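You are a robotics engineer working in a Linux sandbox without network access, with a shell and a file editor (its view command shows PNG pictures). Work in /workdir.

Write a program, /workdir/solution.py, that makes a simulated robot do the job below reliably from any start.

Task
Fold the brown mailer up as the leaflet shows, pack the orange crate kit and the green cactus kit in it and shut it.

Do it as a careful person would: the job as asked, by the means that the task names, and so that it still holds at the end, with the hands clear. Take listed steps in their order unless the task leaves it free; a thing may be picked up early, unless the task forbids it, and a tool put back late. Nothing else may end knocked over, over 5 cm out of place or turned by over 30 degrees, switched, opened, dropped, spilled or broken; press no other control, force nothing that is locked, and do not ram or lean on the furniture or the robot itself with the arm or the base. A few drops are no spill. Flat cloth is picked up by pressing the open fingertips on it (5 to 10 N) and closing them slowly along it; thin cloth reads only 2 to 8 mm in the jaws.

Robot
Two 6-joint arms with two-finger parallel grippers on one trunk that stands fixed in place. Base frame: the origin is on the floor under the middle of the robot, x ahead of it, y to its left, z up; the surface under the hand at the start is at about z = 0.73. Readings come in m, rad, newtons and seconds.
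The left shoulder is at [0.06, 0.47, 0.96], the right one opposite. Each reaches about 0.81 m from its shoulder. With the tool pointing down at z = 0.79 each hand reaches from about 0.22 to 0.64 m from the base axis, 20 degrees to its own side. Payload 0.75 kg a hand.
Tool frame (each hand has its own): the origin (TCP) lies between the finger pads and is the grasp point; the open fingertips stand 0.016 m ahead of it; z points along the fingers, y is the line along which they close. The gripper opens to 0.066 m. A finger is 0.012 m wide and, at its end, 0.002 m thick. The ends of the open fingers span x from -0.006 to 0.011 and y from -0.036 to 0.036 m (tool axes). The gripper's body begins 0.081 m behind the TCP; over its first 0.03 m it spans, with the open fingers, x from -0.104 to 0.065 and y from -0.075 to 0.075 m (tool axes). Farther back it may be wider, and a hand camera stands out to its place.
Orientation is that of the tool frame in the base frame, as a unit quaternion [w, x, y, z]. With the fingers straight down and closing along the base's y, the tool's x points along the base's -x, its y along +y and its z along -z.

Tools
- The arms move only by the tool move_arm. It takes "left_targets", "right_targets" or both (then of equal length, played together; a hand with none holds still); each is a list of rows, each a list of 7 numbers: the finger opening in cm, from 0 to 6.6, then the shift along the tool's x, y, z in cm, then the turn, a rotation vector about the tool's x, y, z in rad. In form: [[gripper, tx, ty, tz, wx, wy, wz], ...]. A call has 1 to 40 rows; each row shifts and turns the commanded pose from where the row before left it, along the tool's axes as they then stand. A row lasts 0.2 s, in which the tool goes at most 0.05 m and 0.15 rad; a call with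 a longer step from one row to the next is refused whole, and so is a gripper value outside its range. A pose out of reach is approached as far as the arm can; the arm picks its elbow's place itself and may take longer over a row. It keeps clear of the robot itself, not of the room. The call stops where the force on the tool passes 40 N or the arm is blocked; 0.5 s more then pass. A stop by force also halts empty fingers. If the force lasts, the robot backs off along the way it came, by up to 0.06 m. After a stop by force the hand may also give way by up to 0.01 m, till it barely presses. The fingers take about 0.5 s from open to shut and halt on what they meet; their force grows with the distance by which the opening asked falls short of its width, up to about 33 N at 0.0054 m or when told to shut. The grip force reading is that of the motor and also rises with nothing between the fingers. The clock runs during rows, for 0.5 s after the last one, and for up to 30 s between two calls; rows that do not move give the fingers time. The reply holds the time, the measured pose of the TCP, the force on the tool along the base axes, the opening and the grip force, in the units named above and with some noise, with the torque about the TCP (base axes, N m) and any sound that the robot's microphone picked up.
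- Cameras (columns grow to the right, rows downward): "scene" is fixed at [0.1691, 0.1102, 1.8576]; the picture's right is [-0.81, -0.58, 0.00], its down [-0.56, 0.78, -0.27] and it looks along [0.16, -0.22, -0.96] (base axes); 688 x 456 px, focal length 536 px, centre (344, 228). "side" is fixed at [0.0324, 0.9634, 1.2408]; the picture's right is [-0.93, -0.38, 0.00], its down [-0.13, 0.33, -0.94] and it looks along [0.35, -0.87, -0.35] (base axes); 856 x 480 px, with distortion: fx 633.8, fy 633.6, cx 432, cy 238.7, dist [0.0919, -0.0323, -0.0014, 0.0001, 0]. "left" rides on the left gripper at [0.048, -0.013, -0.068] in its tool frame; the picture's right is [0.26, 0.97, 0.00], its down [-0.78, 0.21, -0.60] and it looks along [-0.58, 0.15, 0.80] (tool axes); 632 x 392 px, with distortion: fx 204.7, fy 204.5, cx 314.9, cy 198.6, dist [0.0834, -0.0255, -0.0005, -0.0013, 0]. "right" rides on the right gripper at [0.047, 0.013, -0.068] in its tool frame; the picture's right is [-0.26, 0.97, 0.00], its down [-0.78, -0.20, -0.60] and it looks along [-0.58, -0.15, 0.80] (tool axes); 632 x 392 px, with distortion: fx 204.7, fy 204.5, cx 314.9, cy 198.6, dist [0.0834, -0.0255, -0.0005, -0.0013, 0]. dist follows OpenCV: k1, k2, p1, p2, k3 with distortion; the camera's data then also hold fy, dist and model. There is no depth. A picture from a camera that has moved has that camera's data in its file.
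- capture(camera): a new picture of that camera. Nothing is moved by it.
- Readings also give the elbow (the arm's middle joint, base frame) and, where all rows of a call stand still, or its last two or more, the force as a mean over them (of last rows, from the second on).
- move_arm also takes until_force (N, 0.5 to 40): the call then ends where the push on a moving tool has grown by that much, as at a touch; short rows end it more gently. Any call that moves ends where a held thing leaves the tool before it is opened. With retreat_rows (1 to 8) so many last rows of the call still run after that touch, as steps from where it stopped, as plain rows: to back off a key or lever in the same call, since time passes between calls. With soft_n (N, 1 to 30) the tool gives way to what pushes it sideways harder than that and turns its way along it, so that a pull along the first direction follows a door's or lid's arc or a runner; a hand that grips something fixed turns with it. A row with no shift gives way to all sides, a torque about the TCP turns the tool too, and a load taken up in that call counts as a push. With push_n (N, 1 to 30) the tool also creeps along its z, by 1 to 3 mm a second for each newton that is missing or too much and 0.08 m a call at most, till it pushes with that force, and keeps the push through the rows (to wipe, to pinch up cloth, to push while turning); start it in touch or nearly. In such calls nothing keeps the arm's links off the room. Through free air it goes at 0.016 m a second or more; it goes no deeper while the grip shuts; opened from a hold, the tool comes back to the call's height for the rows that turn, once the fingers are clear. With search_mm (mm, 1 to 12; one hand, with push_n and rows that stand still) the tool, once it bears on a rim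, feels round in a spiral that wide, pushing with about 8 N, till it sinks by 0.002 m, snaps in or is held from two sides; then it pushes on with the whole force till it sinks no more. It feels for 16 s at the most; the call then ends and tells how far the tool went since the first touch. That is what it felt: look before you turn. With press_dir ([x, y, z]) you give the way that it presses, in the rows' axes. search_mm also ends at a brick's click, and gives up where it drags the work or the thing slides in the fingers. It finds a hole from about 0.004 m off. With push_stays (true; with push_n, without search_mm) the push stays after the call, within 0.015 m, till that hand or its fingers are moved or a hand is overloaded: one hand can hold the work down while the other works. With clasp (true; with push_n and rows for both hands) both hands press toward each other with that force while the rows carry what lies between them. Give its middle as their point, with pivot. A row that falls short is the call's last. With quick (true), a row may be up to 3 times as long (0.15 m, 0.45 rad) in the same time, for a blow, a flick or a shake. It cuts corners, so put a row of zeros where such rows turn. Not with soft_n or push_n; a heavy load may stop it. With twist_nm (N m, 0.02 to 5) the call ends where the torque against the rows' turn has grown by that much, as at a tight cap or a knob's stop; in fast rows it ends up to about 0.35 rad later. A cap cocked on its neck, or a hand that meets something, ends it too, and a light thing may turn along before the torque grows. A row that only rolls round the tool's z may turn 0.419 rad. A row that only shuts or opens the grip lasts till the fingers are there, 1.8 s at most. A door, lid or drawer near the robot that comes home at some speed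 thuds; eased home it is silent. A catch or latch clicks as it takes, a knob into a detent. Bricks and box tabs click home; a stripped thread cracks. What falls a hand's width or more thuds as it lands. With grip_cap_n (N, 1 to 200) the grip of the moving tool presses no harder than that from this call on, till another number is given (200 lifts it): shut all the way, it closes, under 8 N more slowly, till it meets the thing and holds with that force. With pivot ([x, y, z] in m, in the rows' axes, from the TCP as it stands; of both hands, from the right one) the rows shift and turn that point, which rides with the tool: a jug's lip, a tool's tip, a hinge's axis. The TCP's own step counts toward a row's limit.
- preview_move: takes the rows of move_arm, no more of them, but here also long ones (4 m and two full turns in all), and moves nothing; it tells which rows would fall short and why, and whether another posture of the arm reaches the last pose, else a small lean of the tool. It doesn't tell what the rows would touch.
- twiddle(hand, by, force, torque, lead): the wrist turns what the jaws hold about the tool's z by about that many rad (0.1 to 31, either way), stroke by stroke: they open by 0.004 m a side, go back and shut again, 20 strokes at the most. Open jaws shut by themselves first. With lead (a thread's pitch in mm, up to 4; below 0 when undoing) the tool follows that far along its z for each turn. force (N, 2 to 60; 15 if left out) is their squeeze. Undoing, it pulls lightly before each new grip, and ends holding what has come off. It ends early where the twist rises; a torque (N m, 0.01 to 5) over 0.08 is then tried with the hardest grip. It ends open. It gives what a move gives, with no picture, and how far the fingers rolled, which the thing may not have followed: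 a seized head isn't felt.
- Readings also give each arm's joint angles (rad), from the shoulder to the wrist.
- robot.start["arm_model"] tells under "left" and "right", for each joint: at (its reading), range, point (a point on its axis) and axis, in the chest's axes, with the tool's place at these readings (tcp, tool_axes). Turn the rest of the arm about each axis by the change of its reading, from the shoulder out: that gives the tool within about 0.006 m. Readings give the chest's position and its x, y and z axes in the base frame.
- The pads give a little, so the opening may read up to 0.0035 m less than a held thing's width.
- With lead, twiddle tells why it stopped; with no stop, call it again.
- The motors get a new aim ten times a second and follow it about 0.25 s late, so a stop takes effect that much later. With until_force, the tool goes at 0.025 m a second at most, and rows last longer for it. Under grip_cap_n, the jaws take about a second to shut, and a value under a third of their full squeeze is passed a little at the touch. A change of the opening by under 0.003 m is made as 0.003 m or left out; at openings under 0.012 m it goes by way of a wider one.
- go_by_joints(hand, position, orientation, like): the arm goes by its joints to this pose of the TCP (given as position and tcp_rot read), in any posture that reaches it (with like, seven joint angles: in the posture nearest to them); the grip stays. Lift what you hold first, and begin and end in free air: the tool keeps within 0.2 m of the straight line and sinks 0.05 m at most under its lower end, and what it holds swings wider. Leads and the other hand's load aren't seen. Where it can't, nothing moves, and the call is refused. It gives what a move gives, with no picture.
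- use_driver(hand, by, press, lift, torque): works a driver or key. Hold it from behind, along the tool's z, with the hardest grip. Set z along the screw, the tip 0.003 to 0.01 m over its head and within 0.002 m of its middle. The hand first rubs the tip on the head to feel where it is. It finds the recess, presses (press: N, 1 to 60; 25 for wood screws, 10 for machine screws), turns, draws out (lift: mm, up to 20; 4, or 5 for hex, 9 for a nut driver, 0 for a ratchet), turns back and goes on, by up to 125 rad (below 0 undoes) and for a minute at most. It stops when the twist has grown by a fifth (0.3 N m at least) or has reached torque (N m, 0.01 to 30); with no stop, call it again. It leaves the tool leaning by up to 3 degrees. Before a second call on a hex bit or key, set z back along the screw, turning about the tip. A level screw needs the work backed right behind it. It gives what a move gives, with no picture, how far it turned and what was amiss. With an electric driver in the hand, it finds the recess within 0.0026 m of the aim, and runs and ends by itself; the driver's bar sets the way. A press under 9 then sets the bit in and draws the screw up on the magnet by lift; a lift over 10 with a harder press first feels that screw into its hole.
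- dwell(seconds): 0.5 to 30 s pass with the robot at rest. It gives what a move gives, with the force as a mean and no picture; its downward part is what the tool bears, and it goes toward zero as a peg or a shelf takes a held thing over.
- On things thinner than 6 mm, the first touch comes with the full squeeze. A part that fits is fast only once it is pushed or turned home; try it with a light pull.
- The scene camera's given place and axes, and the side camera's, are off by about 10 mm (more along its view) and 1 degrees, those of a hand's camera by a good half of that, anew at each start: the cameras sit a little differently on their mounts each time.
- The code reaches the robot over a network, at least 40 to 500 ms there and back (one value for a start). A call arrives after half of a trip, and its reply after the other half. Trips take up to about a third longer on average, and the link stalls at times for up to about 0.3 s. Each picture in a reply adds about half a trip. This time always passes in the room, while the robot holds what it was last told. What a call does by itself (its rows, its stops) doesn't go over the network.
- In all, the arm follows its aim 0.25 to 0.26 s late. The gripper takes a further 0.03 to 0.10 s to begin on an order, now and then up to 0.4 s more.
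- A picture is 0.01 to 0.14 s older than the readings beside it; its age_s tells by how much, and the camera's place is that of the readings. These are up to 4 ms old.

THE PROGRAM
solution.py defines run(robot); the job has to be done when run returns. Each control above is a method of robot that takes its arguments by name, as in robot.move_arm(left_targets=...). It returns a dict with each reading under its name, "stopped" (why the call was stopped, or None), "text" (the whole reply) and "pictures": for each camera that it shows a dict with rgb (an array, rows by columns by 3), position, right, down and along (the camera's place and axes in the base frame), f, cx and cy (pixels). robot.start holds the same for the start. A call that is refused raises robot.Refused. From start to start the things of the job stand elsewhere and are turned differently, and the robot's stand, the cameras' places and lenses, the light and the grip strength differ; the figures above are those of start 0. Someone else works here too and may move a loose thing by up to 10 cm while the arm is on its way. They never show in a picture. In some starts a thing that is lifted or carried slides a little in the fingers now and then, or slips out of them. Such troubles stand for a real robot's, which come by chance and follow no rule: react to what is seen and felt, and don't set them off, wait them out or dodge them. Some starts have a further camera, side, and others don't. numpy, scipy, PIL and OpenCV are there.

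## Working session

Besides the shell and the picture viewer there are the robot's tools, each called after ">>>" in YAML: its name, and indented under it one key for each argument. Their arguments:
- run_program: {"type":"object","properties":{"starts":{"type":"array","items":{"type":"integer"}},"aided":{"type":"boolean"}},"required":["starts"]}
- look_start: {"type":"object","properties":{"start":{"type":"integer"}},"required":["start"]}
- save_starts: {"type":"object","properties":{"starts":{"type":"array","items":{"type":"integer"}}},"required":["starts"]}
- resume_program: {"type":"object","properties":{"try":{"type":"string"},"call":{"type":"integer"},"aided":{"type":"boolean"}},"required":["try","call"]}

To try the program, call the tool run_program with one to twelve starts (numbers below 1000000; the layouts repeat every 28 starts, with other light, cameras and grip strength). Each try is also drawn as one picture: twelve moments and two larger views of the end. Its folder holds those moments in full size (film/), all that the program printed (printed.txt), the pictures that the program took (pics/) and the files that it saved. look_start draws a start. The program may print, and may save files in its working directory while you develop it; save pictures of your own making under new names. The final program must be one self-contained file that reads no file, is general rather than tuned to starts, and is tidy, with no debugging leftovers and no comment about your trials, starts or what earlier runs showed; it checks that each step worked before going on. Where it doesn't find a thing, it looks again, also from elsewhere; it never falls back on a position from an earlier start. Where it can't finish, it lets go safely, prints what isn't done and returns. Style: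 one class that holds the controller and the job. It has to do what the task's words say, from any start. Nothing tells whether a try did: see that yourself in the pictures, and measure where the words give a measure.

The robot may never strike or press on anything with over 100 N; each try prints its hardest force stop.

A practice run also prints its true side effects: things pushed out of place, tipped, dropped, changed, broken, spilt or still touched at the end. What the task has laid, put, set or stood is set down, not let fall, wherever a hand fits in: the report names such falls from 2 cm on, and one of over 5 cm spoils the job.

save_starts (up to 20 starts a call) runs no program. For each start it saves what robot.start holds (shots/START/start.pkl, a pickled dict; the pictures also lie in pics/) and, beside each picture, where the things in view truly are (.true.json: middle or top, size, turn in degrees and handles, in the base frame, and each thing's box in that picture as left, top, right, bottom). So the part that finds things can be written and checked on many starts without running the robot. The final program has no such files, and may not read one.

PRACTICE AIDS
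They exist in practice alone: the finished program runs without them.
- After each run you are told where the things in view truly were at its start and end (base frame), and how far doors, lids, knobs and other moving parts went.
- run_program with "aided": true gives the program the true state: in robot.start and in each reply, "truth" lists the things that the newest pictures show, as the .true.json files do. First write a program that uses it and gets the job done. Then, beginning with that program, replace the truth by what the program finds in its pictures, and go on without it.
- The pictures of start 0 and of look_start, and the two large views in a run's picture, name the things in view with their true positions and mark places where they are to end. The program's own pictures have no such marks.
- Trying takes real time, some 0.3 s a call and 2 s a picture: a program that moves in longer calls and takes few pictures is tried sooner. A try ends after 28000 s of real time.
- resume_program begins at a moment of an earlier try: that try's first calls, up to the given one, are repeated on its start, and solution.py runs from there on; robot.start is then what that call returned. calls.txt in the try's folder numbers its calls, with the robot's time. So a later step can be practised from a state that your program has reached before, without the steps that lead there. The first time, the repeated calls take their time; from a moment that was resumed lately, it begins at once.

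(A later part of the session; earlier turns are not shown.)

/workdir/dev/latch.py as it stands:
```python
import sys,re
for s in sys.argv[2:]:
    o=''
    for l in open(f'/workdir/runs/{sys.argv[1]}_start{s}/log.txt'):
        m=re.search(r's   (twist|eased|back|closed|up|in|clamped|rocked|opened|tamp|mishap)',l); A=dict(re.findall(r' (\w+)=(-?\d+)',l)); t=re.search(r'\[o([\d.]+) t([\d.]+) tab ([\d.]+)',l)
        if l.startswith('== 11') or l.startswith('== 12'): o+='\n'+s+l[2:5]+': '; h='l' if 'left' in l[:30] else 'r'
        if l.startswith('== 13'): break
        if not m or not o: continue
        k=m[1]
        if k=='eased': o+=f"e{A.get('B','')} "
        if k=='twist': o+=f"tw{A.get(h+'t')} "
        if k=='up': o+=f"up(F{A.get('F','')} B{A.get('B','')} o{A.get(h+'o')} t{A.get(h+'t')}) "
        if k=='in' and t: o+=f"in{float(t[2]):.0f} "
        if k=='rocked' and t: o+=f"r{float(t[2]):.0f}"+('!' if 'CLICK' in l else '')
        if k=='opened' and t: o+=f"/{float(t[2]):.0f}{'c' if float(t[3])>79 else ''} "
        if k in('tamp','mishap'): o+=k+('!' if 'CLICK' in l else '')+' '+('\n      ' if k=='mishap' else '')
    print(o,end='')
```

>>> run_program:
  starts: [238,249,227,231,234,240,242,229]
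  aided: true

```text
start 238: the program ran to its end; ended at 1119 s after 712 calls; force stops 7, the hardest at 47 N; side effects: none; picture: runs/113_start238/film.png
truly, at the start (base frame, m): brown mailer middle [0.399, -0.195, 0.731], turned -116.0 degrees; orange crate kit middle [0.599, 0.053, 0.738], turned 100.0 degrees; brown mailer inside top [0.403, -0.196, 0.733], turned -116.0 degrees; green cactus kit middle [0.348, 0.043, 0.739], turned -19.0 degrees; brown mailer right outer wall middle [0.346, -0.302, 0.731], turned to -0.0 degrees (shut 90.0, open 0.0); brown mailer front wall middle [0.32, -0.156, 0.731], turned to 0.0 degrees (shut 90.0, open 0.0); brown mailer right front ear middle [0.273, -0.255, 0.731], turned to -0.0 degrees (shut 90.0, open 0.0); brown mailer right wall top middle [0.331, -0.334, 0.731], turned to 0.0 degrees (shut 90.0, open 0.0); brown mailer back wall middle [0.478, -0.234, 0.731], turned to -0.0 degrees (shut 90.0, open 0.0); brown mailer right back ear middle [0.428, -0.332, 0.731], turned to 0.0 degrees (shut 90.0, open 0.0); brown mailer right inner wall middle [0.316, -0.365, 0.731], turned to 0.0 degrees (shut 90.0, open 0.0); brown mailer left front ear middle [0.37, -0.058, 0.731], turned to -0.0 degrees (shut 90.0, open 0.0); brown mailer left outer wall middle [0.452, -0.087, 0.731], turned to -0.0 degrees (shut 90.0, open 0.0); brown mailer left back ear middle [0.525, -0.134, 0.731], turned to 0.0 degrees (shut 90.0, open 0.0); brown mailer right lid wing middle [0.512, -0.362, 0.731], turned to 0.0 degrees (shut 90.0, open 0.0); brown mailer left wall top middle [0.467, -0.056, 0.731], turned to 0.0 degrees (shut 90.0, open 0.0)
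truly, at the end (base frame, m): brown mailer middle [0.381, -0.022, 0.731], turned -88.0 degrees; orange crate kit middle [0.389, -0.054, 0.741], turned 1.0 degrees; brown mailer inside top [0.385, -0.022, 0.733], turned -88.0 degrees; green cactus kit middle [0.386, 0.008, 0.742], turned 2.0 degrees; brown mailer right lid wing middle [0.425, -0.097, 0.852], turned to 91.3 degrees (shut 90.0, open 0.0); brown mailer left lid wing middle [0.419, 0.056, 0.852], turned to 90.2 degrees (shut 90.0, open 0.0); brown mailer right wall top middle [0.384, -0.107, 0.795], turned to 81.7 degrees (shut 90.0, open 0.0); brown mailer left wall top middle [0.378, 0.063, 0.795], turned to 82.8 degrees (shut 90.0, open 0.0); pink-potted cactus middle [0.429, 0.177, 0.753], turned -103.0 degrees; brown mailer right outer wall middle [0.384, -0.111, 0.763], turned to 89.6 degrees (shut 90.0, open 0.0); brown mailer right inner wall middle [0.384, -0.103, 0.765], turned to 97.6 degrees (shut 90.0, open 0.0); brown mailer right front ear middle [0.352, -0.108, 0.762], turned to 89.5 degrees (shut 90.0, open 0.0); brown mailer left outer wall middle [0.378, 0.066, 0.763], turned to 89.6 degrees (shut 90.0, open 0.0); red-potted cactus middle [0.43, 0.225, 0.745], turned -90.0 degrees; brown mailer right back ear middle [0.415, -0.106, 0.762], turned to 89.5 degrees (shut 90.0, open 0.0); brown mailer left inner wall middle [0.378, 0.059, 0.764], turned to 96.5 degrees (shut 90.0, open 0.0)
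truly, parts that move: brown mailer right outer wall turns from 90 (shut) to 0 (open) degrees: -0 at the start, -0 to 90.4 on the way, 89.6 at the end; brown mailer front wall turns from 90 (shut) to 0 (open) degrees: 0 at the start, 0 to 159.9 on the way, 89.7 at the end; brown mailer right front ear turns from 90 (shut) to 0 (open) degrees: -0 at the start, -74 to 161.8 on the way, 89.5 at the end; brown mailer right wall top turns from 90 (shut) to 0 (open) degrees: 0 at the start, -0.6 to 99.4 on the way, 81.7 at the end; brown mailer back wall turns from 90 (shut) to 0 (open) degrees: -0 at the start, -0.1 to 136.4 on the way, 89.6 at the end; brown mailer right back ear turns from 90 (shut) to 0 (open) degrees: 0 at the start, -3.4 to 163.1 on the way, 89.5 at the end; brown mailer right inner wall turns from 90 (shut) to 0 (open) degrees: 0 at the start, -0.1 to 106.6 on the way, 97.6 at the end; brown mailer left front ear turns from 90 (shut) to 0 (open) degrees: -0 at the start, -74 to 172 on the way, 89.5 at the end

start 249: the program ran to its end; ended at 1179 s after 714 calls; force stops 0; side effects: none; picture: runs/113_start249/film.png
truly, at the start (base frame, m): brown mailer middle [0.465, -0.191, 0.731], turned -171.0 degrees; orange crate kit middle [0.478, -0.007, 0.738], turned -159.0 degrees; brown mailer inside top [0.466, -0.195, 0.733], turned -171.0 degrees; green cactus kit middle [0.354, 0.02, 0.739], turned 172.0 degrees; brown mailer right back ear middle [0.37, -0.294, 0.731], turned to 0.0 degrees (shut 90.0, open 0.0); brown mailer back wall middle [0.479, -0.279, 0.731], turned to -0.0 degrees (shut 90.0, open 0.0); brown mailer right outer wall middle [0.347, -0.21, 0.731], turned to -0.0 degrees (shut 90.0, open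 0.0); brown mailer right wall top middle [0.312, -0.215, 0.731], turned to 0.0 degrees (shut 90.0, open 0.0); brown mailer right lid wing middle [0.393, -0.38, 0.731], turned to 0.0 degrees (shut 90.0, open 0.0); brown mailer lid middle [0.492, -0.364, 0.731], turned to -0.0 degrees (shut 90.0, open 0.0); brown mailer right inner wall middle [0.278, -0.221, 0.731], turned to 0.0 degrees (shut 90.0, open 0.0); brown mailer right front ear middle [0.343, -0.123, 0.731], turned to -0.0 degrees (shut 90.0, open 0.0); brown mailer front wall middle [0.452, -0.105, 0.731], turned to 0.0 degrees (shut 90.0, open 0.0); brown mailer left back ear middle [0.587, -0.26, 0.731], turned to 0.0 degrees (shut 90.0, open 0.0); brown mailer left outer wall middle [0.584, -0.173, 0.731], turned to -0.0 degrees (shut 90.0, open 0.0); brown mailer left lid wing middle [0.591, -0.348, 0.731], turned to 0.0 degrees (shut 90.0, open 0.0)
truly, at the end (base frame, m): brown mailer middle [0.367, -0.019, 0.731], turned -89.0 degrees; orange crate kit middle [0.374, -0.053, 0.741], turned -178.0 degrees; brown mailer inside top [0.371, -0.019, 0.733], turned -89.0 degrees; green cactus kit middle [0.372, 0.01, 0.742], turned -1.0 degrees; brown mailer right wall top middle [0.369, -0.104, 0.795], turned to 82.1 degrees (shut 90.0, open 0.0); brown mailer left wall top middle [0.366, 0.066, 0.795], turned to 82.2 degrees (shut 90.0, open 0.0); brown mailer right outer wall middle [0.369, -0.107, 0.763], turned to 89.6 degrees (shut 90.0, open 0.0); pink-potted cactus middle [0.429, 0.174, 0.753], turned -93.0 degrees; brown mailer left outer wall middle [0.366, 0.07, 0.763], turned to 89.6 degrees (shut 90.0, open 0.0); brown mailer right inner wall middle [0.369, -0.1, 0.764], turned to 97.2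 degrees (shut 90.0, open 0.0); brown mailer right lid wing middle [0.37, -0.094, 0.769], turned to 95.6 degrees (shut 90.0, open 0.0); brown mailer right back ear middle [0.4, -0.104, 0.761], turned to 89.5 degrees (shut 90.0, open 0.0); brown mailer left lid wing middle [0.367, 0.057, 0.769], turned to 92.6 degrees (shut 90.0, open 0.0); brown mailer left inner wall middle [0.366, 0.062, 0.764], turned to 97.0 degrees (shut 90.0, open 0.0); brown mailer right front ear middle [0.337, -0.105, 0.762], turned to 89.5 degrees (shut 90.0, open 0.0); brown mailer left front ear middle [0.334, 0.066, 0.762], turned to 89.5 degrees (shut 90.0, open 0.0)
truly, parts that move: brown mailer right back ear turns from 90 (shut) to 0 (open) degrees: 0 at the start, -2.2 to 164.8 on the way, 89.5 at the end; brown mailer back wall turns from 90 (shut) to 0 (open) degrees: -0 at the start, -0.1 to 135.6 on the way, 91.2 at the end; brown mailer right outer wall turns from 90 (shut) to 0 (open) degrees: -0 at the start, -0.1 to 90.4 on the way, 89.6 at the end; brown mailer right wall top turns from 90 (shut) to 0 (open) degrees: 0 at the start, -0.6 to 99.3 on the way, 82.1 at the end; brown mailer right lid wing turns from 90 (shut) to 0 (open) degrees: 0 at the start, -3.3 to 172 on the way, 95.6 at the end; brown mailer lid turns from 90 (shut) to 0 (open) degrees: -0 at the start, -18.2 to 91.2 on the way, 91.2 at the end; brown mailer right inner wall turns from 90 (shut) to 0 (open) degrees: 0 at the start, -0.2 to 106.2 on the way, 97.2 at the end; brown mailer right front ear turns from 90 (shut) to 0 (open) degrees: -0 at the start, -73.8 to 165.4 on the way, 89.5 at the end

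start 227: the program ran to its end; ended at 132 s after 84 calls; force stops 0; side effects: none; picture: runs/113_start227/film.png
truly, at the start (base frame, m): brown mailer middle [0.319, -0.123, 0.731], turned -95.0 degrees; orange crate kit middle [0.583, 0.101, 0.738], turned -137.0 degrees; brown mailer inside top [0.323, -0.123, 0.733], turned -95.0 degrees; green cactus kit middle [0.458, 0.105, 0.739], turned 73.0 degrees; brown mailer left inner wall middle [0.335, 0.065, 0.731], turned to 0.0 degrees (shut 90.0, open 0.0); pink-potted cactus middle [0.48, 0.265, 0.753], turned -81.0 degrees; brown mailer left wall top middle [0.332, 0.031, 0.731], turned to 0.0 degrees (shut 90.0, open 0.0); brown mailer left outer wall middle [0.329, -0.003, 0.731], turned to -0.0 degrees (shut 90.0, open 0.0); blue-potted cactus middle [0.54, 0.265, 0.745], turned -63.0 degrees; red-potted cactus middle [0.48, 0.325, 0.745], turned -90.0 degrees; brown mailer left back ear middle [0.415, -0.021, 0.731], turned to 0.0 degrees (shut 90.0, open 0.0); yellow-potted cactus middle [0.54, 0.325, 0.747], turned -72.0 degrees; brown mailer left front ear middle [0.242, -0.006, 0.731], turned to -0.0 degrees (shut 90.0, open 0.0); brown mailer left lid wing middle [0.502, -0.038, 0.731], turned to 0.0 degrees (shut 90.0, open 0.0); white-potted cactus middle [0.6, 0.265, 0.749], turned -45.0 degrees; brown mailer right outer wall middle [0.309, -0.243, 0.731], turned to -0.0 degrees (shut 90.0, open 0.0)
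truly, at the end (base frame, m): brown mailer middle [0.319, -0.123, 0.731], turned -95.0 degrees; orange crate kit middle [0.583, 0.101, 0.738], turned -137.0 degrees; brown mailer inside top [0.323, -0.123, 0.733], turned -95.0 degrees; green cactus kit middle [0.343, 0.289, 0.739], turned 45.0 degrees; brown mailer left inner wall middle [0.335, 0.065, 0.731], turned to 0.0 degrees (shut 90.0, open 0.0); brown mailer right inner wall middle [0.303, -0.311, 0.731], turned to 0.0 degrees (shut 90.0, open 0.0); brown mailer right wall top middle [0.306, -0.277, 0.731], turned to 0.0 degrees (shut 90.0, open 0.0); brown mailer left wall top middle [0.332, 0.031, 0.731], turned to 0.0 degrees (shut 90.0, open 0.0); brown mailer right outer wall middle [0.309, -0.243, 0.731], turned to -0.0 degrees (shut 90.0, open 0.0); brown mailer left outer wall middle [0.329, -0.003, 0.731], turned to -0.0 degrees (shut 90.0, open 0.0); brown mailer right front ear middle [0.224, -0.225, 0.731], turned to -0.0 degrees (shut 90.0, open 0.0); brown mailer left front ear middle [0.242, -0.006, 0.731], turned to -0.0 degrees (shut 90.0, open 0.0); brown mailer right back ear middle [0.396, -0.24, 0.731], turned to 0.0 degrees (shut 90.0, open 0.0); brown mailer left back ear middle [0.415, -0.021, 0.731], turned to 0.0 degrees (shut 90.0, open 0.0); brown mailer right lid wing middle [0.485, -0.238, 0.731], turned to 0.0 degrees (shut 90.0, open 0.0); brown mailer left lid wing middle [0.502, -0.038, 0.731], turned to 0.0 degrees (shut 90.0, open 0.0)
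truly, parts that move: brown mailer left inner wall turns from 90 (shut) to 0 (open) degrees: 0 at the start, 0 to 0 on the way, 0 at the end; brown mailer left wall top turns from 90 (shut) to 0 (open) degrees: 0 at the start, 0 to 0 on the way, 0 at the end; brown mailer left outer wall turns from 90 (shut) to 0 (open) degrees: -0 at the start, -0 to -0 on the way, -0 at the end; brown mailer left back ear turns from 90 (shut) to 0 (open) degrees: 0 at the start, 0 to 0 on the way, 0 at the end; brown mailer left front ear turns from 90 (shut) to 0 (open) degrees: -0 at the start, -0 to -0 on the way, -0 at the end; brown mailer left lid wing turns from 90 (shut) to 0 (open) degrees: 0 at the start, 0 to 0 on the way, 0 at the end; brown mailer right outer wall turns from 90 (shut) to 0 (open) degrees: -0 at the start, -0 to -0 on the way, -0 at the end; brown mailer right inner wall turns from 90 (shut) to 0 (open) degrees: 0 at the start, 0 to 0 on the way, 0 at the end

start 231: the program ran to its end; ended at 1101 s after 757 calls; force stops 0; side effects: none; picture: runs/113_start231/film.png
truly, at the start (base frame, m): brown mailer middle [0.302, -0.139, 0.731], turned -97.0 degrees; orange crate kit middle [0.367, 0.167, 0.738], turned -19.0 degrees; brown mailer inside top [0.306, -0.14, 0.733], turned -97.0 degrees; green cactus kit middle [0.649, 0.199, 0.739], turned -144.0 degrees; brown mailer back wall middle [0.389, -0.15, 0.731], turned to -0.0 degrees (shut 90.0, open 0.0); brown mailer lid middle [0.475, -0.161, 0.731], turned to -0.0 degrees (shut 90.0, open 0.0); brown mailer right back ear middle [0.374, -0.259, 0.731], turned to 0.0 degrees (shut 90.0, open 0.0); brown mailer right lid wing middle [0.462, -0.261, 0.731],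 turned to 0.0 degrees (shut 90.0, open 0.0); brown mailer left inner wall middle [0.325, 0.048, 0.731], turned to 0.0 degrees (shut 90.0, open 0.0); brown mailer left wall top middle [0.321, 0.014, 0.731], turned to 0.0 degrees (shut 90.0, open 0.0); brown mailer right outer wall middle [0.287, -0.258, 0.731], turned to -0.0 degrees (shut 90.0, open 0.0); brown mailer tuck flap middle [0.557, -0.172, 0.731], turned to -0.0 degrees (shut 90.0, open 0.0); brown mailer left back ear middle [0.401, -0.041, 0.731], turned to 0.0 degrees (shut 90.0, open 0.0); brown mailer left lid wing middle [0.488, -0.062, 0.731], turned to 0.0 degrees (shut 90.0, open 0.0); brown mailer left outer wall middle [0.317, -0.02, 0.731], turned to -0.0 degrees (shut 90.0, open 0.0); brown mailer right wall top middle [0.282, -0.293, 0.731], turned to 0.0 degrees (shut 90.0, open 0.0)
truly, at the end (base frame, m): brown mailer middle [0.379, -0.094, 0.731], turned -94.0 degrees; orange crate kit middle [0.342, 0.288, 0.738], turned 44.0 degrees; brown mailer inside top [0.383, -0.095, 0.733], turned -94.0 degrees; green cactus kit middle [0.347, 0.403, 0.739], turned 53.0 degrees; brown mailer left inner wall middle [0.39, 0.058, 0.794], turned to 15.4 degrees (shut 90.0, open 0.0); brown mailer left lid wing middle [0.486, -0.002, 0.842], turned to 0.1 degrees (shut 90.0, open 0.0); brown mailer left wall top middle [0.39, 0.053, 0.76], turned to 42.7 degrees (shut 90.0, open 0.0); brown mailer right lid wing middle [0.472, -0.202, 0.841], turned to -2.4 degrees (shut 90.0, open 0.0); brown mailer right inner wall middle [0.365, -0.283, 0.733], turned to 0.3 degrees (shut 90.0, open 0.0); brown mailer right wall top middle [0.368, -0.249, 0.732], turned to 0.3 degrees (shut 90.0, open 0.0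); brown mailer right front ear middle [0.342, -0.18, 0.761], turned to 82.0 degrees (shut 90.0, open 0.0); brown mailer right back ear middle [0.416, -0.185, 0.768], turned to 83.4 degrees (shut 90.0, open 0.0); brown mailer left outer wall middle [0.388, 0.023, 0.744], turned to 23.5 degrees (shut 90.0, open 0.0); brown mailer left back ear middle [0.428, -0.01, 0.768], turned to 83.0 degrees (shut 90.0, open 0.0); brown mailer left front ear middle [0.355, -0.005, 0.761], turned to 84.8 degrees (shut 90.0, open 0.0); brown mailer right outer wall middle [0.37, -0.214, 0.732], turned to 0.4 degrees (shut 90.0, open 0.0)
truly, parts that move: brown mailer back wall turns from 90 (shut) to 0 (open) degrees: -0 at the start, -0.1 to 135.1 on the way, 71.8 at the end; brown mailer lid turns from 90 (shut) to 0 (open) degrees: -0 at the start, -17.5 to 8.5 on the way, -4.4 at the end; brown mailer right back ear turns from 90 (shut) to 0 (open) degrees: 0 at the start, -1.4 to 163.1 on the way, 83.4 at the end; brown mailer right lid wing turns from 90 (shut) to 0 (open) degrees: 0 at the start, -2.8 to 89.8 on the way, -2.4 at the end; brown mailer left inner wall turns from 90 (shut) to 0 (open) degrees: 0 at the start, -0.3 to 39.4 on the way, 15.4 at the end; brown mailer left wall top turns from 90 (shut) to 0 (open) degrees: 0 at the start, -0.4 to 90 on the way, 42.7 at the end; brown mailer right outer wall turns from 90 (shut) to 0 (open) degrees: -0 at the start, -0 to 4.9 on the way, 0.4 at the end; brown mailer tuck flap turns from 90 (shut) to 0 (open) degrees: -0 at the start, -0 to 0.1 on the way, 0 at the end

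start 234: the program ran to its end; ended at 1058 s after 664 calls; force stops 0; side effects: none; picture: runs/113_start234/film.png
truly, at the start (base frame, m): brown mailer middle [0.407, 0.025, 0.731], turned 167.0 degrees; orange crate kit middle [0.638, 0.202, 0.738], turned -45.0 degrees; brown mailer inside top [0.406, 0.022, 0.733], turned 167.0 degrees; green cactus kit middle [0.456, 0.216, 0.739], turned 117.0 degrees; brown mailer back wall middle [0.388, -0.061, 0.731], turned to -0.0 degrees (shut 90.0, open 0.0); brown mailer right back ear middle [0.281, -0.035, 0.731], turned to 0.0 degrees (shut 90.0, open 0.0); brown mailer lid middle [0.369, -0.145, 0.731], turned to -0.0 degrees (shut 90.0, open 0.0); brown mailer right lid wing middle [0.271, -0.123, 0.731], turned to 0.0 degrees (shut 90.0, open 0.0); brown mailer right outer wall middle [0.29, 0.052, 0.731], turned to -0.0 degrees (shut 90.0, open 0.0); brown mailer right wall top middle [0.256, 0.059, 0.731], turned to -0.0 degrees (shut 90.0, open 0.0); brown mailer left back ear middle [0.495, -0.083, 0.731], turned to 0.0 degrees (shut 90.0, open 0.0); brown mailer left lid wing middle [0.467, -0.167, 0.731], turned to 0.0 degrees (shut 90.0, open 0.0); brown mailer right inner wall middle [0.222, 0.067, 0.731], turned to -0.0 degrees (shut 90.0, open 0.0); brown mailer tuck flap middle [0.351, -0.225, 0.731], turned to -0.0 degrees (shut 90.0, open 0.0); brown mailer front wall middle [0.426, 0.111, 0.731], turned to 0.0 degrees (shut 90.0, open 0.0); brown mailer left outer wall middle [0.524, -0.001, 0.731], turned to -0.0 degrees (shut 90.0, open 0.0)
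truly, at the end (base frame, m): brown mailer middle [0.365, -0.011, 0.731], turned -91.0 degrees; orange crate kit middle [0.374, -0.044, 0.741], turned 1.0 degrees; brown mailer inside top [0.369, -0.011, 0.733], turned -91.0 degrees; green cactus kit middle [0.374, 0.017, 0.742], turned -1.0 degrees; brown mailer right wall top middle [0.363, -0.097, 0.795], turned to 82.1 degrees (shut 90.0, open 0.0); brown mailer left wall top middle [0.367, 0.074, 0.795], turned to 80.6 degrees (shut 90.0, open 0.0); brown mailer right outer wall middle [0.363, -0.1, 0.763], turned to 89.6 degrees (shut 90.0, open 0.0); brown mailer right lid wing middle [0.364, -0.088, 0.769], turned to 89.9 degrees (shut 90.0, open 0.0); brown mailer right inner wall middle [0.363, -0.093, 0.764], turned to 97.1 degrees (shut 90.0, open 0.0); brown mailer left outer wall middle [0.367, 0.077, 0.763], turned to 89.6 degrees (shut 90.0, open 0.0); brown mailer right front ear middle [0.331, -0.096, 0.762], turned to 89.5 degrees (shut 90.0, open 0.0); brown mailer right back ear middle [0.394, -0.097, 0.761], turned to 89.5 degrees (shut 90.0, open 0.0); brown mailer left lid wing middle [0.368, 0.065, 0.769], turned to 91.7 degrees (shut 90.0, open 0.0); brown mailer left inner wall middle [0.367, 0.07, 0.765], turned to 98.7 degrees (shut 90.0, open 0.0); brown mailer left front ear middle [0.335, 0.074, 0.762], turned to 89.5 degrees (shut 90.0, open 0.0); brown mailer left back ear middle [0.398, 0.073, 0.761], turned to 89.5 degrees (shut 90.0, open 0.0)
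truly, parts that move: brown mailer back wall turns from 90 (shut) to 0 (open) degrees: -0 at the start, -0.1 to 136.4 on the way, 91.2 at the end; brown mailer right back ear turns from 90 (shut) to 0 (open) degrees: 0 at the start, -3.5 to 163.5 on the way, 89.5 at the end; brown mailer lid turns from 90 (shut) to 0 (open) degrees: -0 at the start, -21.5 to 91.2 on the way, 91.2 at the end; brown mailer right lid wing turns from 90 (shut) to 0 (open) degrees: 0 at the start, -3.3 to 171.2 on the way, 89.9 at the end; brown mailer right outer wall turns from 90 (shut) to 0 (open) degrees: -0 at the start, -0 to 90.4 on the way, 89.6 at the end; brown mailer right wall top turns from 90 (shut) to 0 (open) degrees: -0 at the start, -0.6 to 99.4 on the way, 82.1 at the end; brown mailer left back ear turns from 90 (shut) to 0 (open) degrees: 0 at the start, -3.5 to 164.8 on the way, 89.5 at the end; brown mailer left lid wing turns from 90 (shut) to 0 (open) degrees: 0 at the start, -1.6 to 171.9 on the way, 91.7 at the end

start 240: the program ran to its end; ended at 978 s after 645 calls; force stops 0; side effects: none; picture: runs/113_start240/film.png
truly, at the start (base frame, m): brown mailer middle [0.319, -0.103, 0.731], turned -125.0 degrees; orange crate kit middle [0.556, 0.156, 0.738], turned 56.0 degrees; brown mailer inside top [0.323, -0.105, 0.733], turned -125.0 degrees; green cactus kit middle [0.425, 0.191, 0.739], turned 96.0 degrees; brown mailer back wall middle [0.391, -0.154, 0.731], turned to -0.0 degrees (shut 90.0, open 0.0); brown mailer right back ear middle [0.327, -0.243, 0.731], turned to 0.0 degrees (shut 90.0, open 0.0); brown mailer lid middle [0.462, -0.203, 0.731], turned to -0.0 degrees (shut 90.0, open 0.0); brown mailer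 right lid wing middle [0.405, -0.286, 0.731], turned to 0.0 degrees (shut 90.0, open 0.0); brown mailer right outer wall middle [0.25, -0.201, 0.731], turned to -0.0 degrees (shut 90.0, open 0.0); brown mailer left back ear middle [0.453, -0.063, 0.731], turned to 0.0 degrees (shut 90.0, open 0.0); brown mailer right wall top middle [0.23, -0.23, 0.731], turned to 0.0 degrees (shut 90.0, open 0.0); brown mailer left lid wing middle [0.52, -0.121, 0.731], turned to 0.0 degrees (shut 90.0, open 0.0); brown mailer tuck flap middle [0.53, -0.251, 0.731], turned to -0.0 degrees (shut 90.0, open 0.0); brown mailer left outer wall middle [0.388, -0.005, 0.731], turned to -0.0 degrees (shut 90.0, open 0.0); brown mailer front wall middle [0.247, -0.053, 0.731], turned to 0.0 degrees (shut 90.0, open 0.0); brown mailer right inner wall middle [0.211, -0.258, 0.731], turned to 0.0 degrees (shut 90.0, open 0.0)
truly, at the end (base frame, m): brown mailer middle [0.367, -0.025, 0.731], turned -89.0 degrees; orange crate kit middle [0.375, -0.053, 0.741], turned 179.0 degrees; brown mailer inside top [0.371, -0.025, 0.733], turned -89.0 degrees; green cactus kit middle [0.37, 0.004, 0.742], turned 1.0 degrees; brown mailer right wall top middle [0.368, -0.11, 0.795], turned to 82.6 degrees (shut 90.0, open 0.0); brown mailer left wall top middle [0.366, 0.06, 0.795], turned to 81.8 degrees (shut 90.0, open 0.0); brown mailer right outer wall middle [0.369, -0.113, 0.763], turned to 89.6 degrees (shut 90.0, open 0.0); brown mailer left outer wall middle [0.366, 0.064, 0.763], turned to 89.6 degrees (shut 90.0, open 0.0); brown mailer right lid wing middle [0.369, -0.102, 0.769], turned to 89.8 degrees (shut 90.0, open 0.0); brown mailer right inner wall middle [0.368, -0.106, 0.764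], turned to 96.7 degrees (shut 90.0, open 0.0); brown mailer left lid wing middle [0.367, 0.052, 0.769], turned to 90.0 degrees (shut 90.0, open 0.0); brown mailer left inner wall middle [0.366, 0.056, 0.764], turned to 97.5 degrees (shut 90.0, open 0.0); brown mailer left front ear middle [0.334, 0.06, 0.762], turned to 89.5 degrees (shut 90.0, open 0.0); brown mailer right front ear middle [0.337, -0.111, 0.762], turned to 89.5 degrees (shut 90.0, open 0.0); brown mailer right back ear middle [0.399, -0.11, 0.761], turned to 89.5 degrees (shut 90.0, open 0.0); brown mailer left back ear middle [0.396, 0.061, 0.761], turned to 89.5 degrees (shut 90.0, open 0.0)
truly, parts that move: brown mailer back wall turns from 90 (shut) to 0 (open) degrees: -0 at the start, -0.1 to 133.7 on the way, 91.2 at the end; brown mailer right back ear turns from 90 (shut) to 0 (open) degrees: 0 at the start, -0.2 to 167.8 on the way, 89.5 at the end; brown mailer lid turns from 90 (shut) to 0 (open) degrees: -0 at the start, -15.7 to 91.2 on the way, 91.2 at the end; brown mailer right lid wing turns from 90 (shut) to 0 (open) degrees: 0 at the start, -2.7 to 171.5 on the way, 89.8 at the end; brown mailer right outer wall turns from 90 (shut) to 0 (open) degrees: -0 at the start, -0 to 90.4 on the way, 89.6 at the end; brown mailer left back ear turns from 90 (shut) to 0 (open) degrees: 0 at the start, -1.5 to 162.6 on the way, 89.5 at the end; brown mailer right wall top turns from 90 (shut) to 0 (open) degrees: 0 at the start, -0.6 to 99.1 on the way, 82.6 at the end; brown mailer left lid wing turns from 90 (shut) to 0 (open) degrees: 0 at the start, -5.1 to 172 on the way, 90 at the end

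start 242: the program ran to its end; ended at 1055 s after 667 calls; force stops 0; side effects: none; picture: runs/113_start242/film.png
truly, at the start (base frame, m): brown mailer middle [0.334, 0.016, 0.731], turned -131.0 degrees; orange crate kit middle [0.552, 0.212, 0.738], turned 114.0 degrees; brown mailer inside top [0.337, 0.013, 0.733], turned -131.0 degrees; green cactus kit middle [0.381, 0.286, 0.739], turned 56.0 degrees; pink-potted cactus middle [0.48, 0.365, 0.753], turned -81.0 degrees; red-potted cactus middle [0.48, 0.425, 0.745], turned -90.0 degrees; yellow-potted cactus middle [0.54, 0.425, 0.747], turned -72.0 degrees; blue-potted cactus middle [0.54, 0.365, 0.745], turned -63.0 degrees; black-potted cactus middle [0.6, 0.425, 0.753], turned -54.0 degrees; white-potted cactus middle [0.6, 0.365, 0.749], turned -45.0 degrees; bare slate base middle [0.537, 0.55, 0.738], turned -90.0 degrees; brown mailer right outer wall middle [0.256, -0.075, 0.731], turned to -0.0 degrees (shut 90.0, open 0.0); brown mailer right wall top middle [0.233, -0.102, 0.731], turned to 0.0 degrees (shut 90.0, open 0.0); brown mailer right back ear middle [0.328, -0.124, 0.731], turned to 0.0 degrees (shut 90.0, open 0.0); brown mailer right front ear middle [0.197, -0.011, 0.731], turned to -0.0 degrees (shut 90.0, open 0.0); brown mailer right inner wall middle [0.211, -0.128, 0.731], turned to 0.0 degrees (shut 90.0, open 0.0)
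truly, at the end (base frame, m): brown mailer middle [0.376, -0.025, 0.731], turned -94.0 degrees; orange crate kit middle [0.378, -0.055, 0.741], turned 177.0 degrees; brown mailer inside top [0.38, -0.025, 0.733], turned -94.0 degrees; green cactus kit middle [0.383, 0.004, 0.742], turned -4.0 degrees; brown mailer right wall top middle [0.37, -0.11, 0.795], turned to 81.5 degrees (shut 90.0, open 0.0); brown mailer left wall top middle [0.381, 0.06, 0.795], turned to 80.3 degrees (shut 90.0, open 0.0); brown mailer right outer wall middle [0.37, -0.113, 0.763], turned to 89.6 degrees (shut 90.0, open 0.0); brown mailer left outer wall middle [0.381, 0.064, 0.763], turned to 89.6 degrees (shut 90.0, open 0.0); brown mailer right lid wing middle [0.372, -0.101, 0.769], turned to 91.4 degrees (shut 90.0, open 0.0); brown mailer right inner wall middle [0.371, -0.106, 0.765], turned to 97.8 degrees (shut 90.0, open 0.0); brown mailer left lid wing middle [0.381, 0.052, 0.769], turned to 91.4 degrees (shut 90.0, open 0.0); brown mailer left inner wall middle [0.381, 0.057, 0.765], turned to 99.0 degrees (shut 90.0, open 0.0); brown mailer right back ear middle [0.401, -0.111, 0.761], turned to 89.5 degrees (shut 90.0, open 0.0); brown mailer left front ear middle [0.349, 0.062, 0.762], turned to 89.5 degrees (shut 90.0, open 0.0); brown mailer right front ear middle [0.339, -0.108, 0.762], turned to 89.5 degrees (shut 90.0, open 0.0); brown mailer left back ear middle [0.412, 0.059, 0.761], turned to 89.5 degrees (shut 90.0, open 0.0)
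truly, parts that move: brown mailer right outer wall turns from 90 (shut) to 0 (open) degrees: -0 at the start, -0.1 to 90.4 on the way, 89.6 at the end; brown mailer right wall top turns from 90 (shut) to 0 (open) degrees: 0 at the start, -0.6 to 99 on the way, 81.5 at the end; brown mailer right back ear turns from 90 (shut) to 0 (open) degrees: 0 at the start, -2.7 to 162.8 on the way, 89.5 at the end; brown mailer right front ear turns from 90 (shut) to 0 (open) degrees: -0 at the start, -73.9 to 160.1 on the way, 89.5 at the end; brown mailer right inner wall turns from 90 (shut) to 0 (open) degrees: 0 at the start, -0.1 to 105 on the way, 97.8 at the end; brown mailer left front ear turns from 90 (shut) to 0 (open) degrees: -0 at the start, -73.9 to 163.8 on the way, 89.5 at the end; brown mailer left inner wall turns from 90 (shut) to 0 (open) degrees: 0 at the start, -0.1 to 109.9 on the way, 99 at the end; brown mailer left wall top turns from 90 (shut) to 0 (open) degrees: 0 at the start, -0.7 to 98.2 on the way, 80.3 at the end

start 229: the program ran to its end; ended at 1011 s after 687 calls; force stops 0; side effects: none; picture: runs/113_start229/film.png
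truly, at the start (base frame, m): brown mailer middle [0.316, -0.049, 0.731], turned -127.0 degrees; orange crate kit middle [0.605, 0.172, 0.738], turned -48.0 degrees; brown mailer inside top [0.319, -0.052, 0.733], turned -127.0 degrees; green cactus kit middle [0.594, 0.057, 0.739], turned -159.0 degrees; brown mailer back wall middle [0.386, -0.102, 0.731], turned to -0.0 degrees (shut 90.0, open 0.0); brown mailer right lid wing middle [0.395, -0.235, 0.731], turned to 0.0 degrees (shut 90.0, open 0.0); brown mailer right back ear middle [0.319, -0.189, 0.731], turned to 0.0 degrees (shut 90.0, open 0.0); brown mailer lid middle [0.455, -0.154, 0.731], turned to -0.0 degrees (shut 90.0, open 0.0); brown mailer tuck flap middle [0.521, -0.204, 0.731], turned to -0.0 degrees (shut 90.0, open 0.0); brown mailer right outer wall middle [0.243, -0.145, 0.731], turned to -0.0 degrees (shut 90.0, open 0.0); brown mailer left lid wing middle [0.516, -0.074, 0.731], turned to 0.0 degrees (shut 90.0, open 0.0); brown mailer right wall top middle [0.222, -0.173, 0.731], turned to 0.0 degrees (shut 90.0, open 0.0); brown mailer left back ear middle [0.451, -0.014, 0.731], turned to 0.0 degrees (shut 90.0, open 0.0); brown mailer left front ear middle [0.313, 0.091, 0.731], turned to -0.0 degrees (shut 90.0, open 0.0); brown mailer right inner wall middle [0.202, -0.2, 0.731], turned to 0.0 degrees (shut 90.0, open 0.0); brown mailer left wall top middle [0.409, 0.074, 0.731], turned to 0.0 degrees (shut 90.0, open 0.0)
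truly, at the end (base frame, m): brown mailer middle [0.377, -0.01, 0.731], turned -87.0 degrees; orange crate kit middle [0.386, -0.038, 0.741], turned 3.0 degrees; brown mailer inside top [0.381, -0.01, 0.733], turned -87.0 degrees; green cactus kit middle [0.384, 0.019, 0.742], turned 3.0 degrees; brown mailer right wall top middle [0.382, -0.095, 0.795], turned to 81.3 degrees (shut 90.0, open 0.0); brown mailer left wall top middle [0.373, 0.075, 0.795], turned to 80.8 degrees (shut 90.0, open 0.0); brown mailer right outer wall middle [0.382, -0.098, 0.763], turned to 89.6 degrees (shut 90.0, open 0.0); brown mailer left outer wall middle [0.372, 0.078, 0.763], turned to 89.6 degrees (shut 90.0, open 0.0); brown mailer right inner wall middle [0.382, -0.091, 0.765], turned to 98.0 degrees (shut 90.0, open 0.0); brown mailer right lid wing middle [0.382, -0.084, 0.769], turned to 98.1 degrees (shut 90.0, open 0.0); brown mailer left lid wing middle [0.374, 0.067, 0.769], turned to 90.3 degrees (shut 90.0, open 0.0); brown mailer left inner wall middle [0.373, 0.071, 0.765], turned to 98.5 degrees (shut 90.0, open 0.0); brown mailer left front ear middle [0.341, 0.073, 0.762], turned to 89.5 degrees (shut 90.0, open 0.0); brown mailer right back ear middle [0.413, -0.093, 0.761], turned to 89.5 degrees (shut 90.0, open 0.0); brown mailer left back ear middle [0.403, 0.077, 0.761], turned to 89.5 degrees (shut 90.0, open 0.0); pink-potted cactus middle [0.43, 0.315, 0.753], turned -81.0 degrees
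truly, parts that move: brown mailer back wall turns from 90 (shut) to 0 (open) degrees: -0 at the start, -0.1 to 135.3 on the way, 91.2 at the end; brown mailer right lid wing turns from 90 (shut) to 0 (open) degrees: 0 at the start, -2.5 to 172 on the way, 98.1 at the end; brown mailer right back ear turns from 90 (shut) to 0 (open) degrees: 0 at the start, -1.7 to 163.6 on the way, 89.5 at the end; brown mailer lid turns from 90 (shut) to 0 (open) degrees: -0 at the start, -18.2 to 91.3 on the way, 91.3 at the end; brown mailer tuck flap turns from 90 (shut) to 0 (open) degrees: -0 at the start, -0 to 115.6 on the way, 88.3 at the end; brown mailer right outer wall turns from 90 (shut) to 0 (open) degrees: -0 at the start, -0 to 90.4 on the way, 89.6 at the end; brown mailer left lid wing turns from 90 (shut) to 0 (open) degrees: 0 at the start, -1.5 to 172 on the way, 90.3 at the end; brown mailer right wall top turns from 90 (shut) to 0 (open) degrees: 0 at the start, -0.5 to 99.4 on the way, 81.3 at the end
```

```bash
cd /workdir; for s in 238 249 227 231 234 240 242 229; do echo "--- $s"; grep -E "mishap|GAVE|Error|STOPPED|== END" runs/113_start$s/log.txt | cut -c1-230; done; python3 dev/latch.py 113 238 249 231 234 240 242 229
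```

```text
--- 238
   STOPPED fold_side>roll_over:1885 stopped in row 5 (left hand): the held thing left the tool; the commanded pose is now the 
646 1006s   mishap: its check failed le6,2,3 g46.4 re-2,-0,1 g39.6 CLICK | 377,-13,-89 F=90 B=90 L=-8 lo=90 lt=82 li=97 lw=90 lfe=90 lbe=90 rt=82 rw=92
   STOPPED fold_wing:2021 stopped in row 2 (right hand): the force on the tool passed its limit at 43 N (the reading
   STOPPED fold_wing:2021 stopped in row 1 (right hand): the force on the tool passed its limit at 43 N (the reading
653 1022s   mishap: stopped in row 1 (right hand): the force on the tool passed its limit at 43 N (the readings are from after the stop); the commanded pose is now the measured one le0,0,0 g46.4 re0,0,0 g56.8 CLICK | 377,-14,-89 F
   STOPPED fold_wing:2021 stopped in row 2 (right hand): the force on the tool passed its limit at 46 N (the reading
   STOPPED fold_wing:2021 stopped in row 1 (right hand): the force on the tool passed its limit at 40 N (the reading
677 1062s   mishap: stopped in row 1 (right hand): the force on the tool passed its limit at 40 N (the readings are from after the stop); the commanded pose is now the measured one le0,0,0 g46.4 re0,0,0 g56.8 CLICK | 379,-16,-89 l
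   STOPPED fold_wing:2016 stopped in row 30 (right hand): the force on the tool passed its limit at 40 N (the readin
   STOPPED fold_wing:2021 stopped in row 2 (right hand): the force on the tool passed its limit at 47 N (the reading
   STOPPED fold_wing:2021 stopped in row 2 (right hand): the force on the tool passed its limit at 40 N (the reading
702 1103s   mishap: stopped in row 2 (right hand): the force on the tool passed its limit at 40 N (the readings are from after the stop); the commanded pose is now the measured one le0,0,0 g46.4 re0,0,0 g56.4 CLICK | 381,-21,-88 l
GAVE UP could not fold the right wing: stopped in row 2 (right hand): the force on the tool passed its limit at 40 N (the readings are from after the stop); the commanded pose is now the measured one
--- 249
392 645s   mishap: the side flap did not come up le0,2,-0 g57.0 re-1,1,1 g25.8 | 386,-83,-93 F=78 B=60 li=-5 lfe=88 lbe=84 rfe=84 rbe=84
   STOPPED fold_side>roll_over:1885 stopped in row 5 (left hand): the held thing left the tool; the commanded pose is now the 
685 1125s   mishap: its check failed le4,2,1 g43.5 re-2,-1,1 g40.1 CLICK | 371,-17,-88 F=90 B=90 L=-6 lo=90 lt=82 li=97 lw=93 lfe=90 lbe=90 rt=82 rw=90
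== END (call 714, 1179s, real 2646s cpu 198s)
--- 227
51 78s   mishap: the orange kit is out of reach le-0,-1,-1 g52.2 re-1,1,2 g66.0 | 319,-123,-95 
61 95s   mishap: the orange kit is out of reach le1,-3,0 g66.0 re-2,-2,-0 g66.0 | 319,-123,-95 
70 109s   mishap: the orange kit is out of reach le1,-1,-1 g66.0 re-3,-1,-0 g66.0 | 319,-123,-95 
79 124s   mishap: the orange kit is out of reach le2,-3,-0 g66.0 re-2,-1,0 g66.0 | 319,-123,-95 
GAVE UP could not move the kits aside: the orange kit is out of reach
--- 231
432 645s   mishap: the walls do not stand upright le3,8,11 g2.5 re3,1,-2 g38.2 | 393,-90,-94 tilt3 F=92 B=72 lo=32 lt=43 li=8 lfe=87 lbe=83 ro=3 rw=-3 rfe=84 rbe=83
538 791s   mishap: the walls do not stand upright le3,7,9 g2.5 re1,1,0 g38.2 | 386,-92,-94 tilt3 F=92 B=72 lo=29 lt=46 li=7 lfe=87 lbe=83 ro=3 rfe=82 rbe=83
644 944s   mishap: the walls do not stand upright le3,6,10 g2.5 re3,0,1 g38.2 | 391,-91,-94 tilt3 F=92 B=72 lo=30 lt=46 li=7 lfe=87 lbe=83 ro=3 rfe=82 rbe=83
750 1089s   mishap: the walls do not stand upright le2,6,10 g2.2 re2,1,-0 g38.2 | 377,-92,-94 tilt3 F=91 B=72 lo=26 lt=42 li=14 lfe=85 lbe=83 ro=3 rfe=82 rbe=83
GAVE UP could not fold the left side wall: the walls do not stand upright
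--- 234
   STOPPED latch>clamp_side:1892 stopped in row 1 (left hand): the held thing left the tool; the commanded pose is now the 
== END (call 664, 1058s, real 2431s cpu 183s)
--- 240
   STOPPED fold_side>roll_over:1885 stopped in row 5 (left hand): the held thing left the tool; the commanded pose is now the 
   STOPPED fold_side>roll_over:1885 stopped in row 1 (left hand): the held thing left the tool; the commanded pose is now the 
   STOPPED shut_lid>tuck_in:2066 stopped in row 3 (right hand): the held thing left the tool; the commanded pose is now the
== END (call 645, 978s, real 2202s cpu 172s)
--- 242
   STOPPED fold_side>roll_over:1885 stopped in row 5 (left hand): the held thing left the tool; the commanded pose is now the 
== END (call 667, 1055s, real 2333s cpu 186s)
--- 229
647 946s   mishap: its check failed le2,3,-1 g43.6 re-1,-0,-1 g39.9 CLICK | 376,-11,-88 F=90 B=89 L=-6 T=50 lo=90 lt=81 li=99 lw=90 lfe=90 lbe=90 rt=81 rw=91
658 964s   mishap: its check failed le2,3,-1 g43.6 re-1,-1,-0 g39.9 CLICK | 377,-11,-88 F=90 B=90 L=-6 T=50 lo=90 lt=81 li=99 lw=90 lfe=90 lbe=90 rt=81 rw=95
== END (call 687, 1011s, real 2305s cpu 199s)

238 11: tw79 e92 e92 e92 e92 e92 e92 e92 e92 e92 e91 e91 e90 e90 up(F B90 o90 t59) up(F B89 o89 t61) in98 in70 r83!/82c 
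238 12: tw81 up(F89 B88 o90 t57) in99 in78 r81!/81c 
249 11: mishap 
      tw88 e92 e92 e92 e92 e92 e92 e92 e92 e92 e91 e91 e90 up(F B90 o90 t74) up(F B90 o90 t70) in98 in70 r83!/81c 
249 12: tw86 up(F88 B89 o90 t52) in99 in77 r82!/81c 
231 11: tw88 mishap 
      tw90 mishap 
      tw88 mishap 
      tw76 mishap 
      
234 11: tw87 e92 e92 e92 e92 e92 e92 e92 e91 e91 up(F B90 o90 t55) up(F B90 o90 t57) in98 in70 r81!/80c 
234 12: tw88 up(F89 B89 o90 t54) in99 in76 r82!/81c 
240 11: tw89 e92 e92 e92 e92 e92 e92 e92 e92 e91 e91 e90 up(F B90 o90 t54) up(F B90 o90 t55) in98 in70 r82!/81c 
240 12: tw72 up(F88 B88 o90 t52) in99 in75 r82!/82c 
242 11: tw75 e92 e92 e92 e92 e92 e92 e92 e92 e91 e91 e90 up(F90 B o90 t56) up(F B90 o90 t57) in98 in69 r80!/80c 
242 12: tw89 up(F88 B89 o90 t54) in99 in78 r81!/81c 
229 11: tw87 e92 e92 e92 e92 e92 e92 e92 e92 e91 e91 e91 e90 up(F B90 o90 t52) up(F B90 o90 t55) in98 in73 r80!/80c 
229 12: tw88 up(F89 B88 o90 t56) in99 in79 r80!/80c 
```

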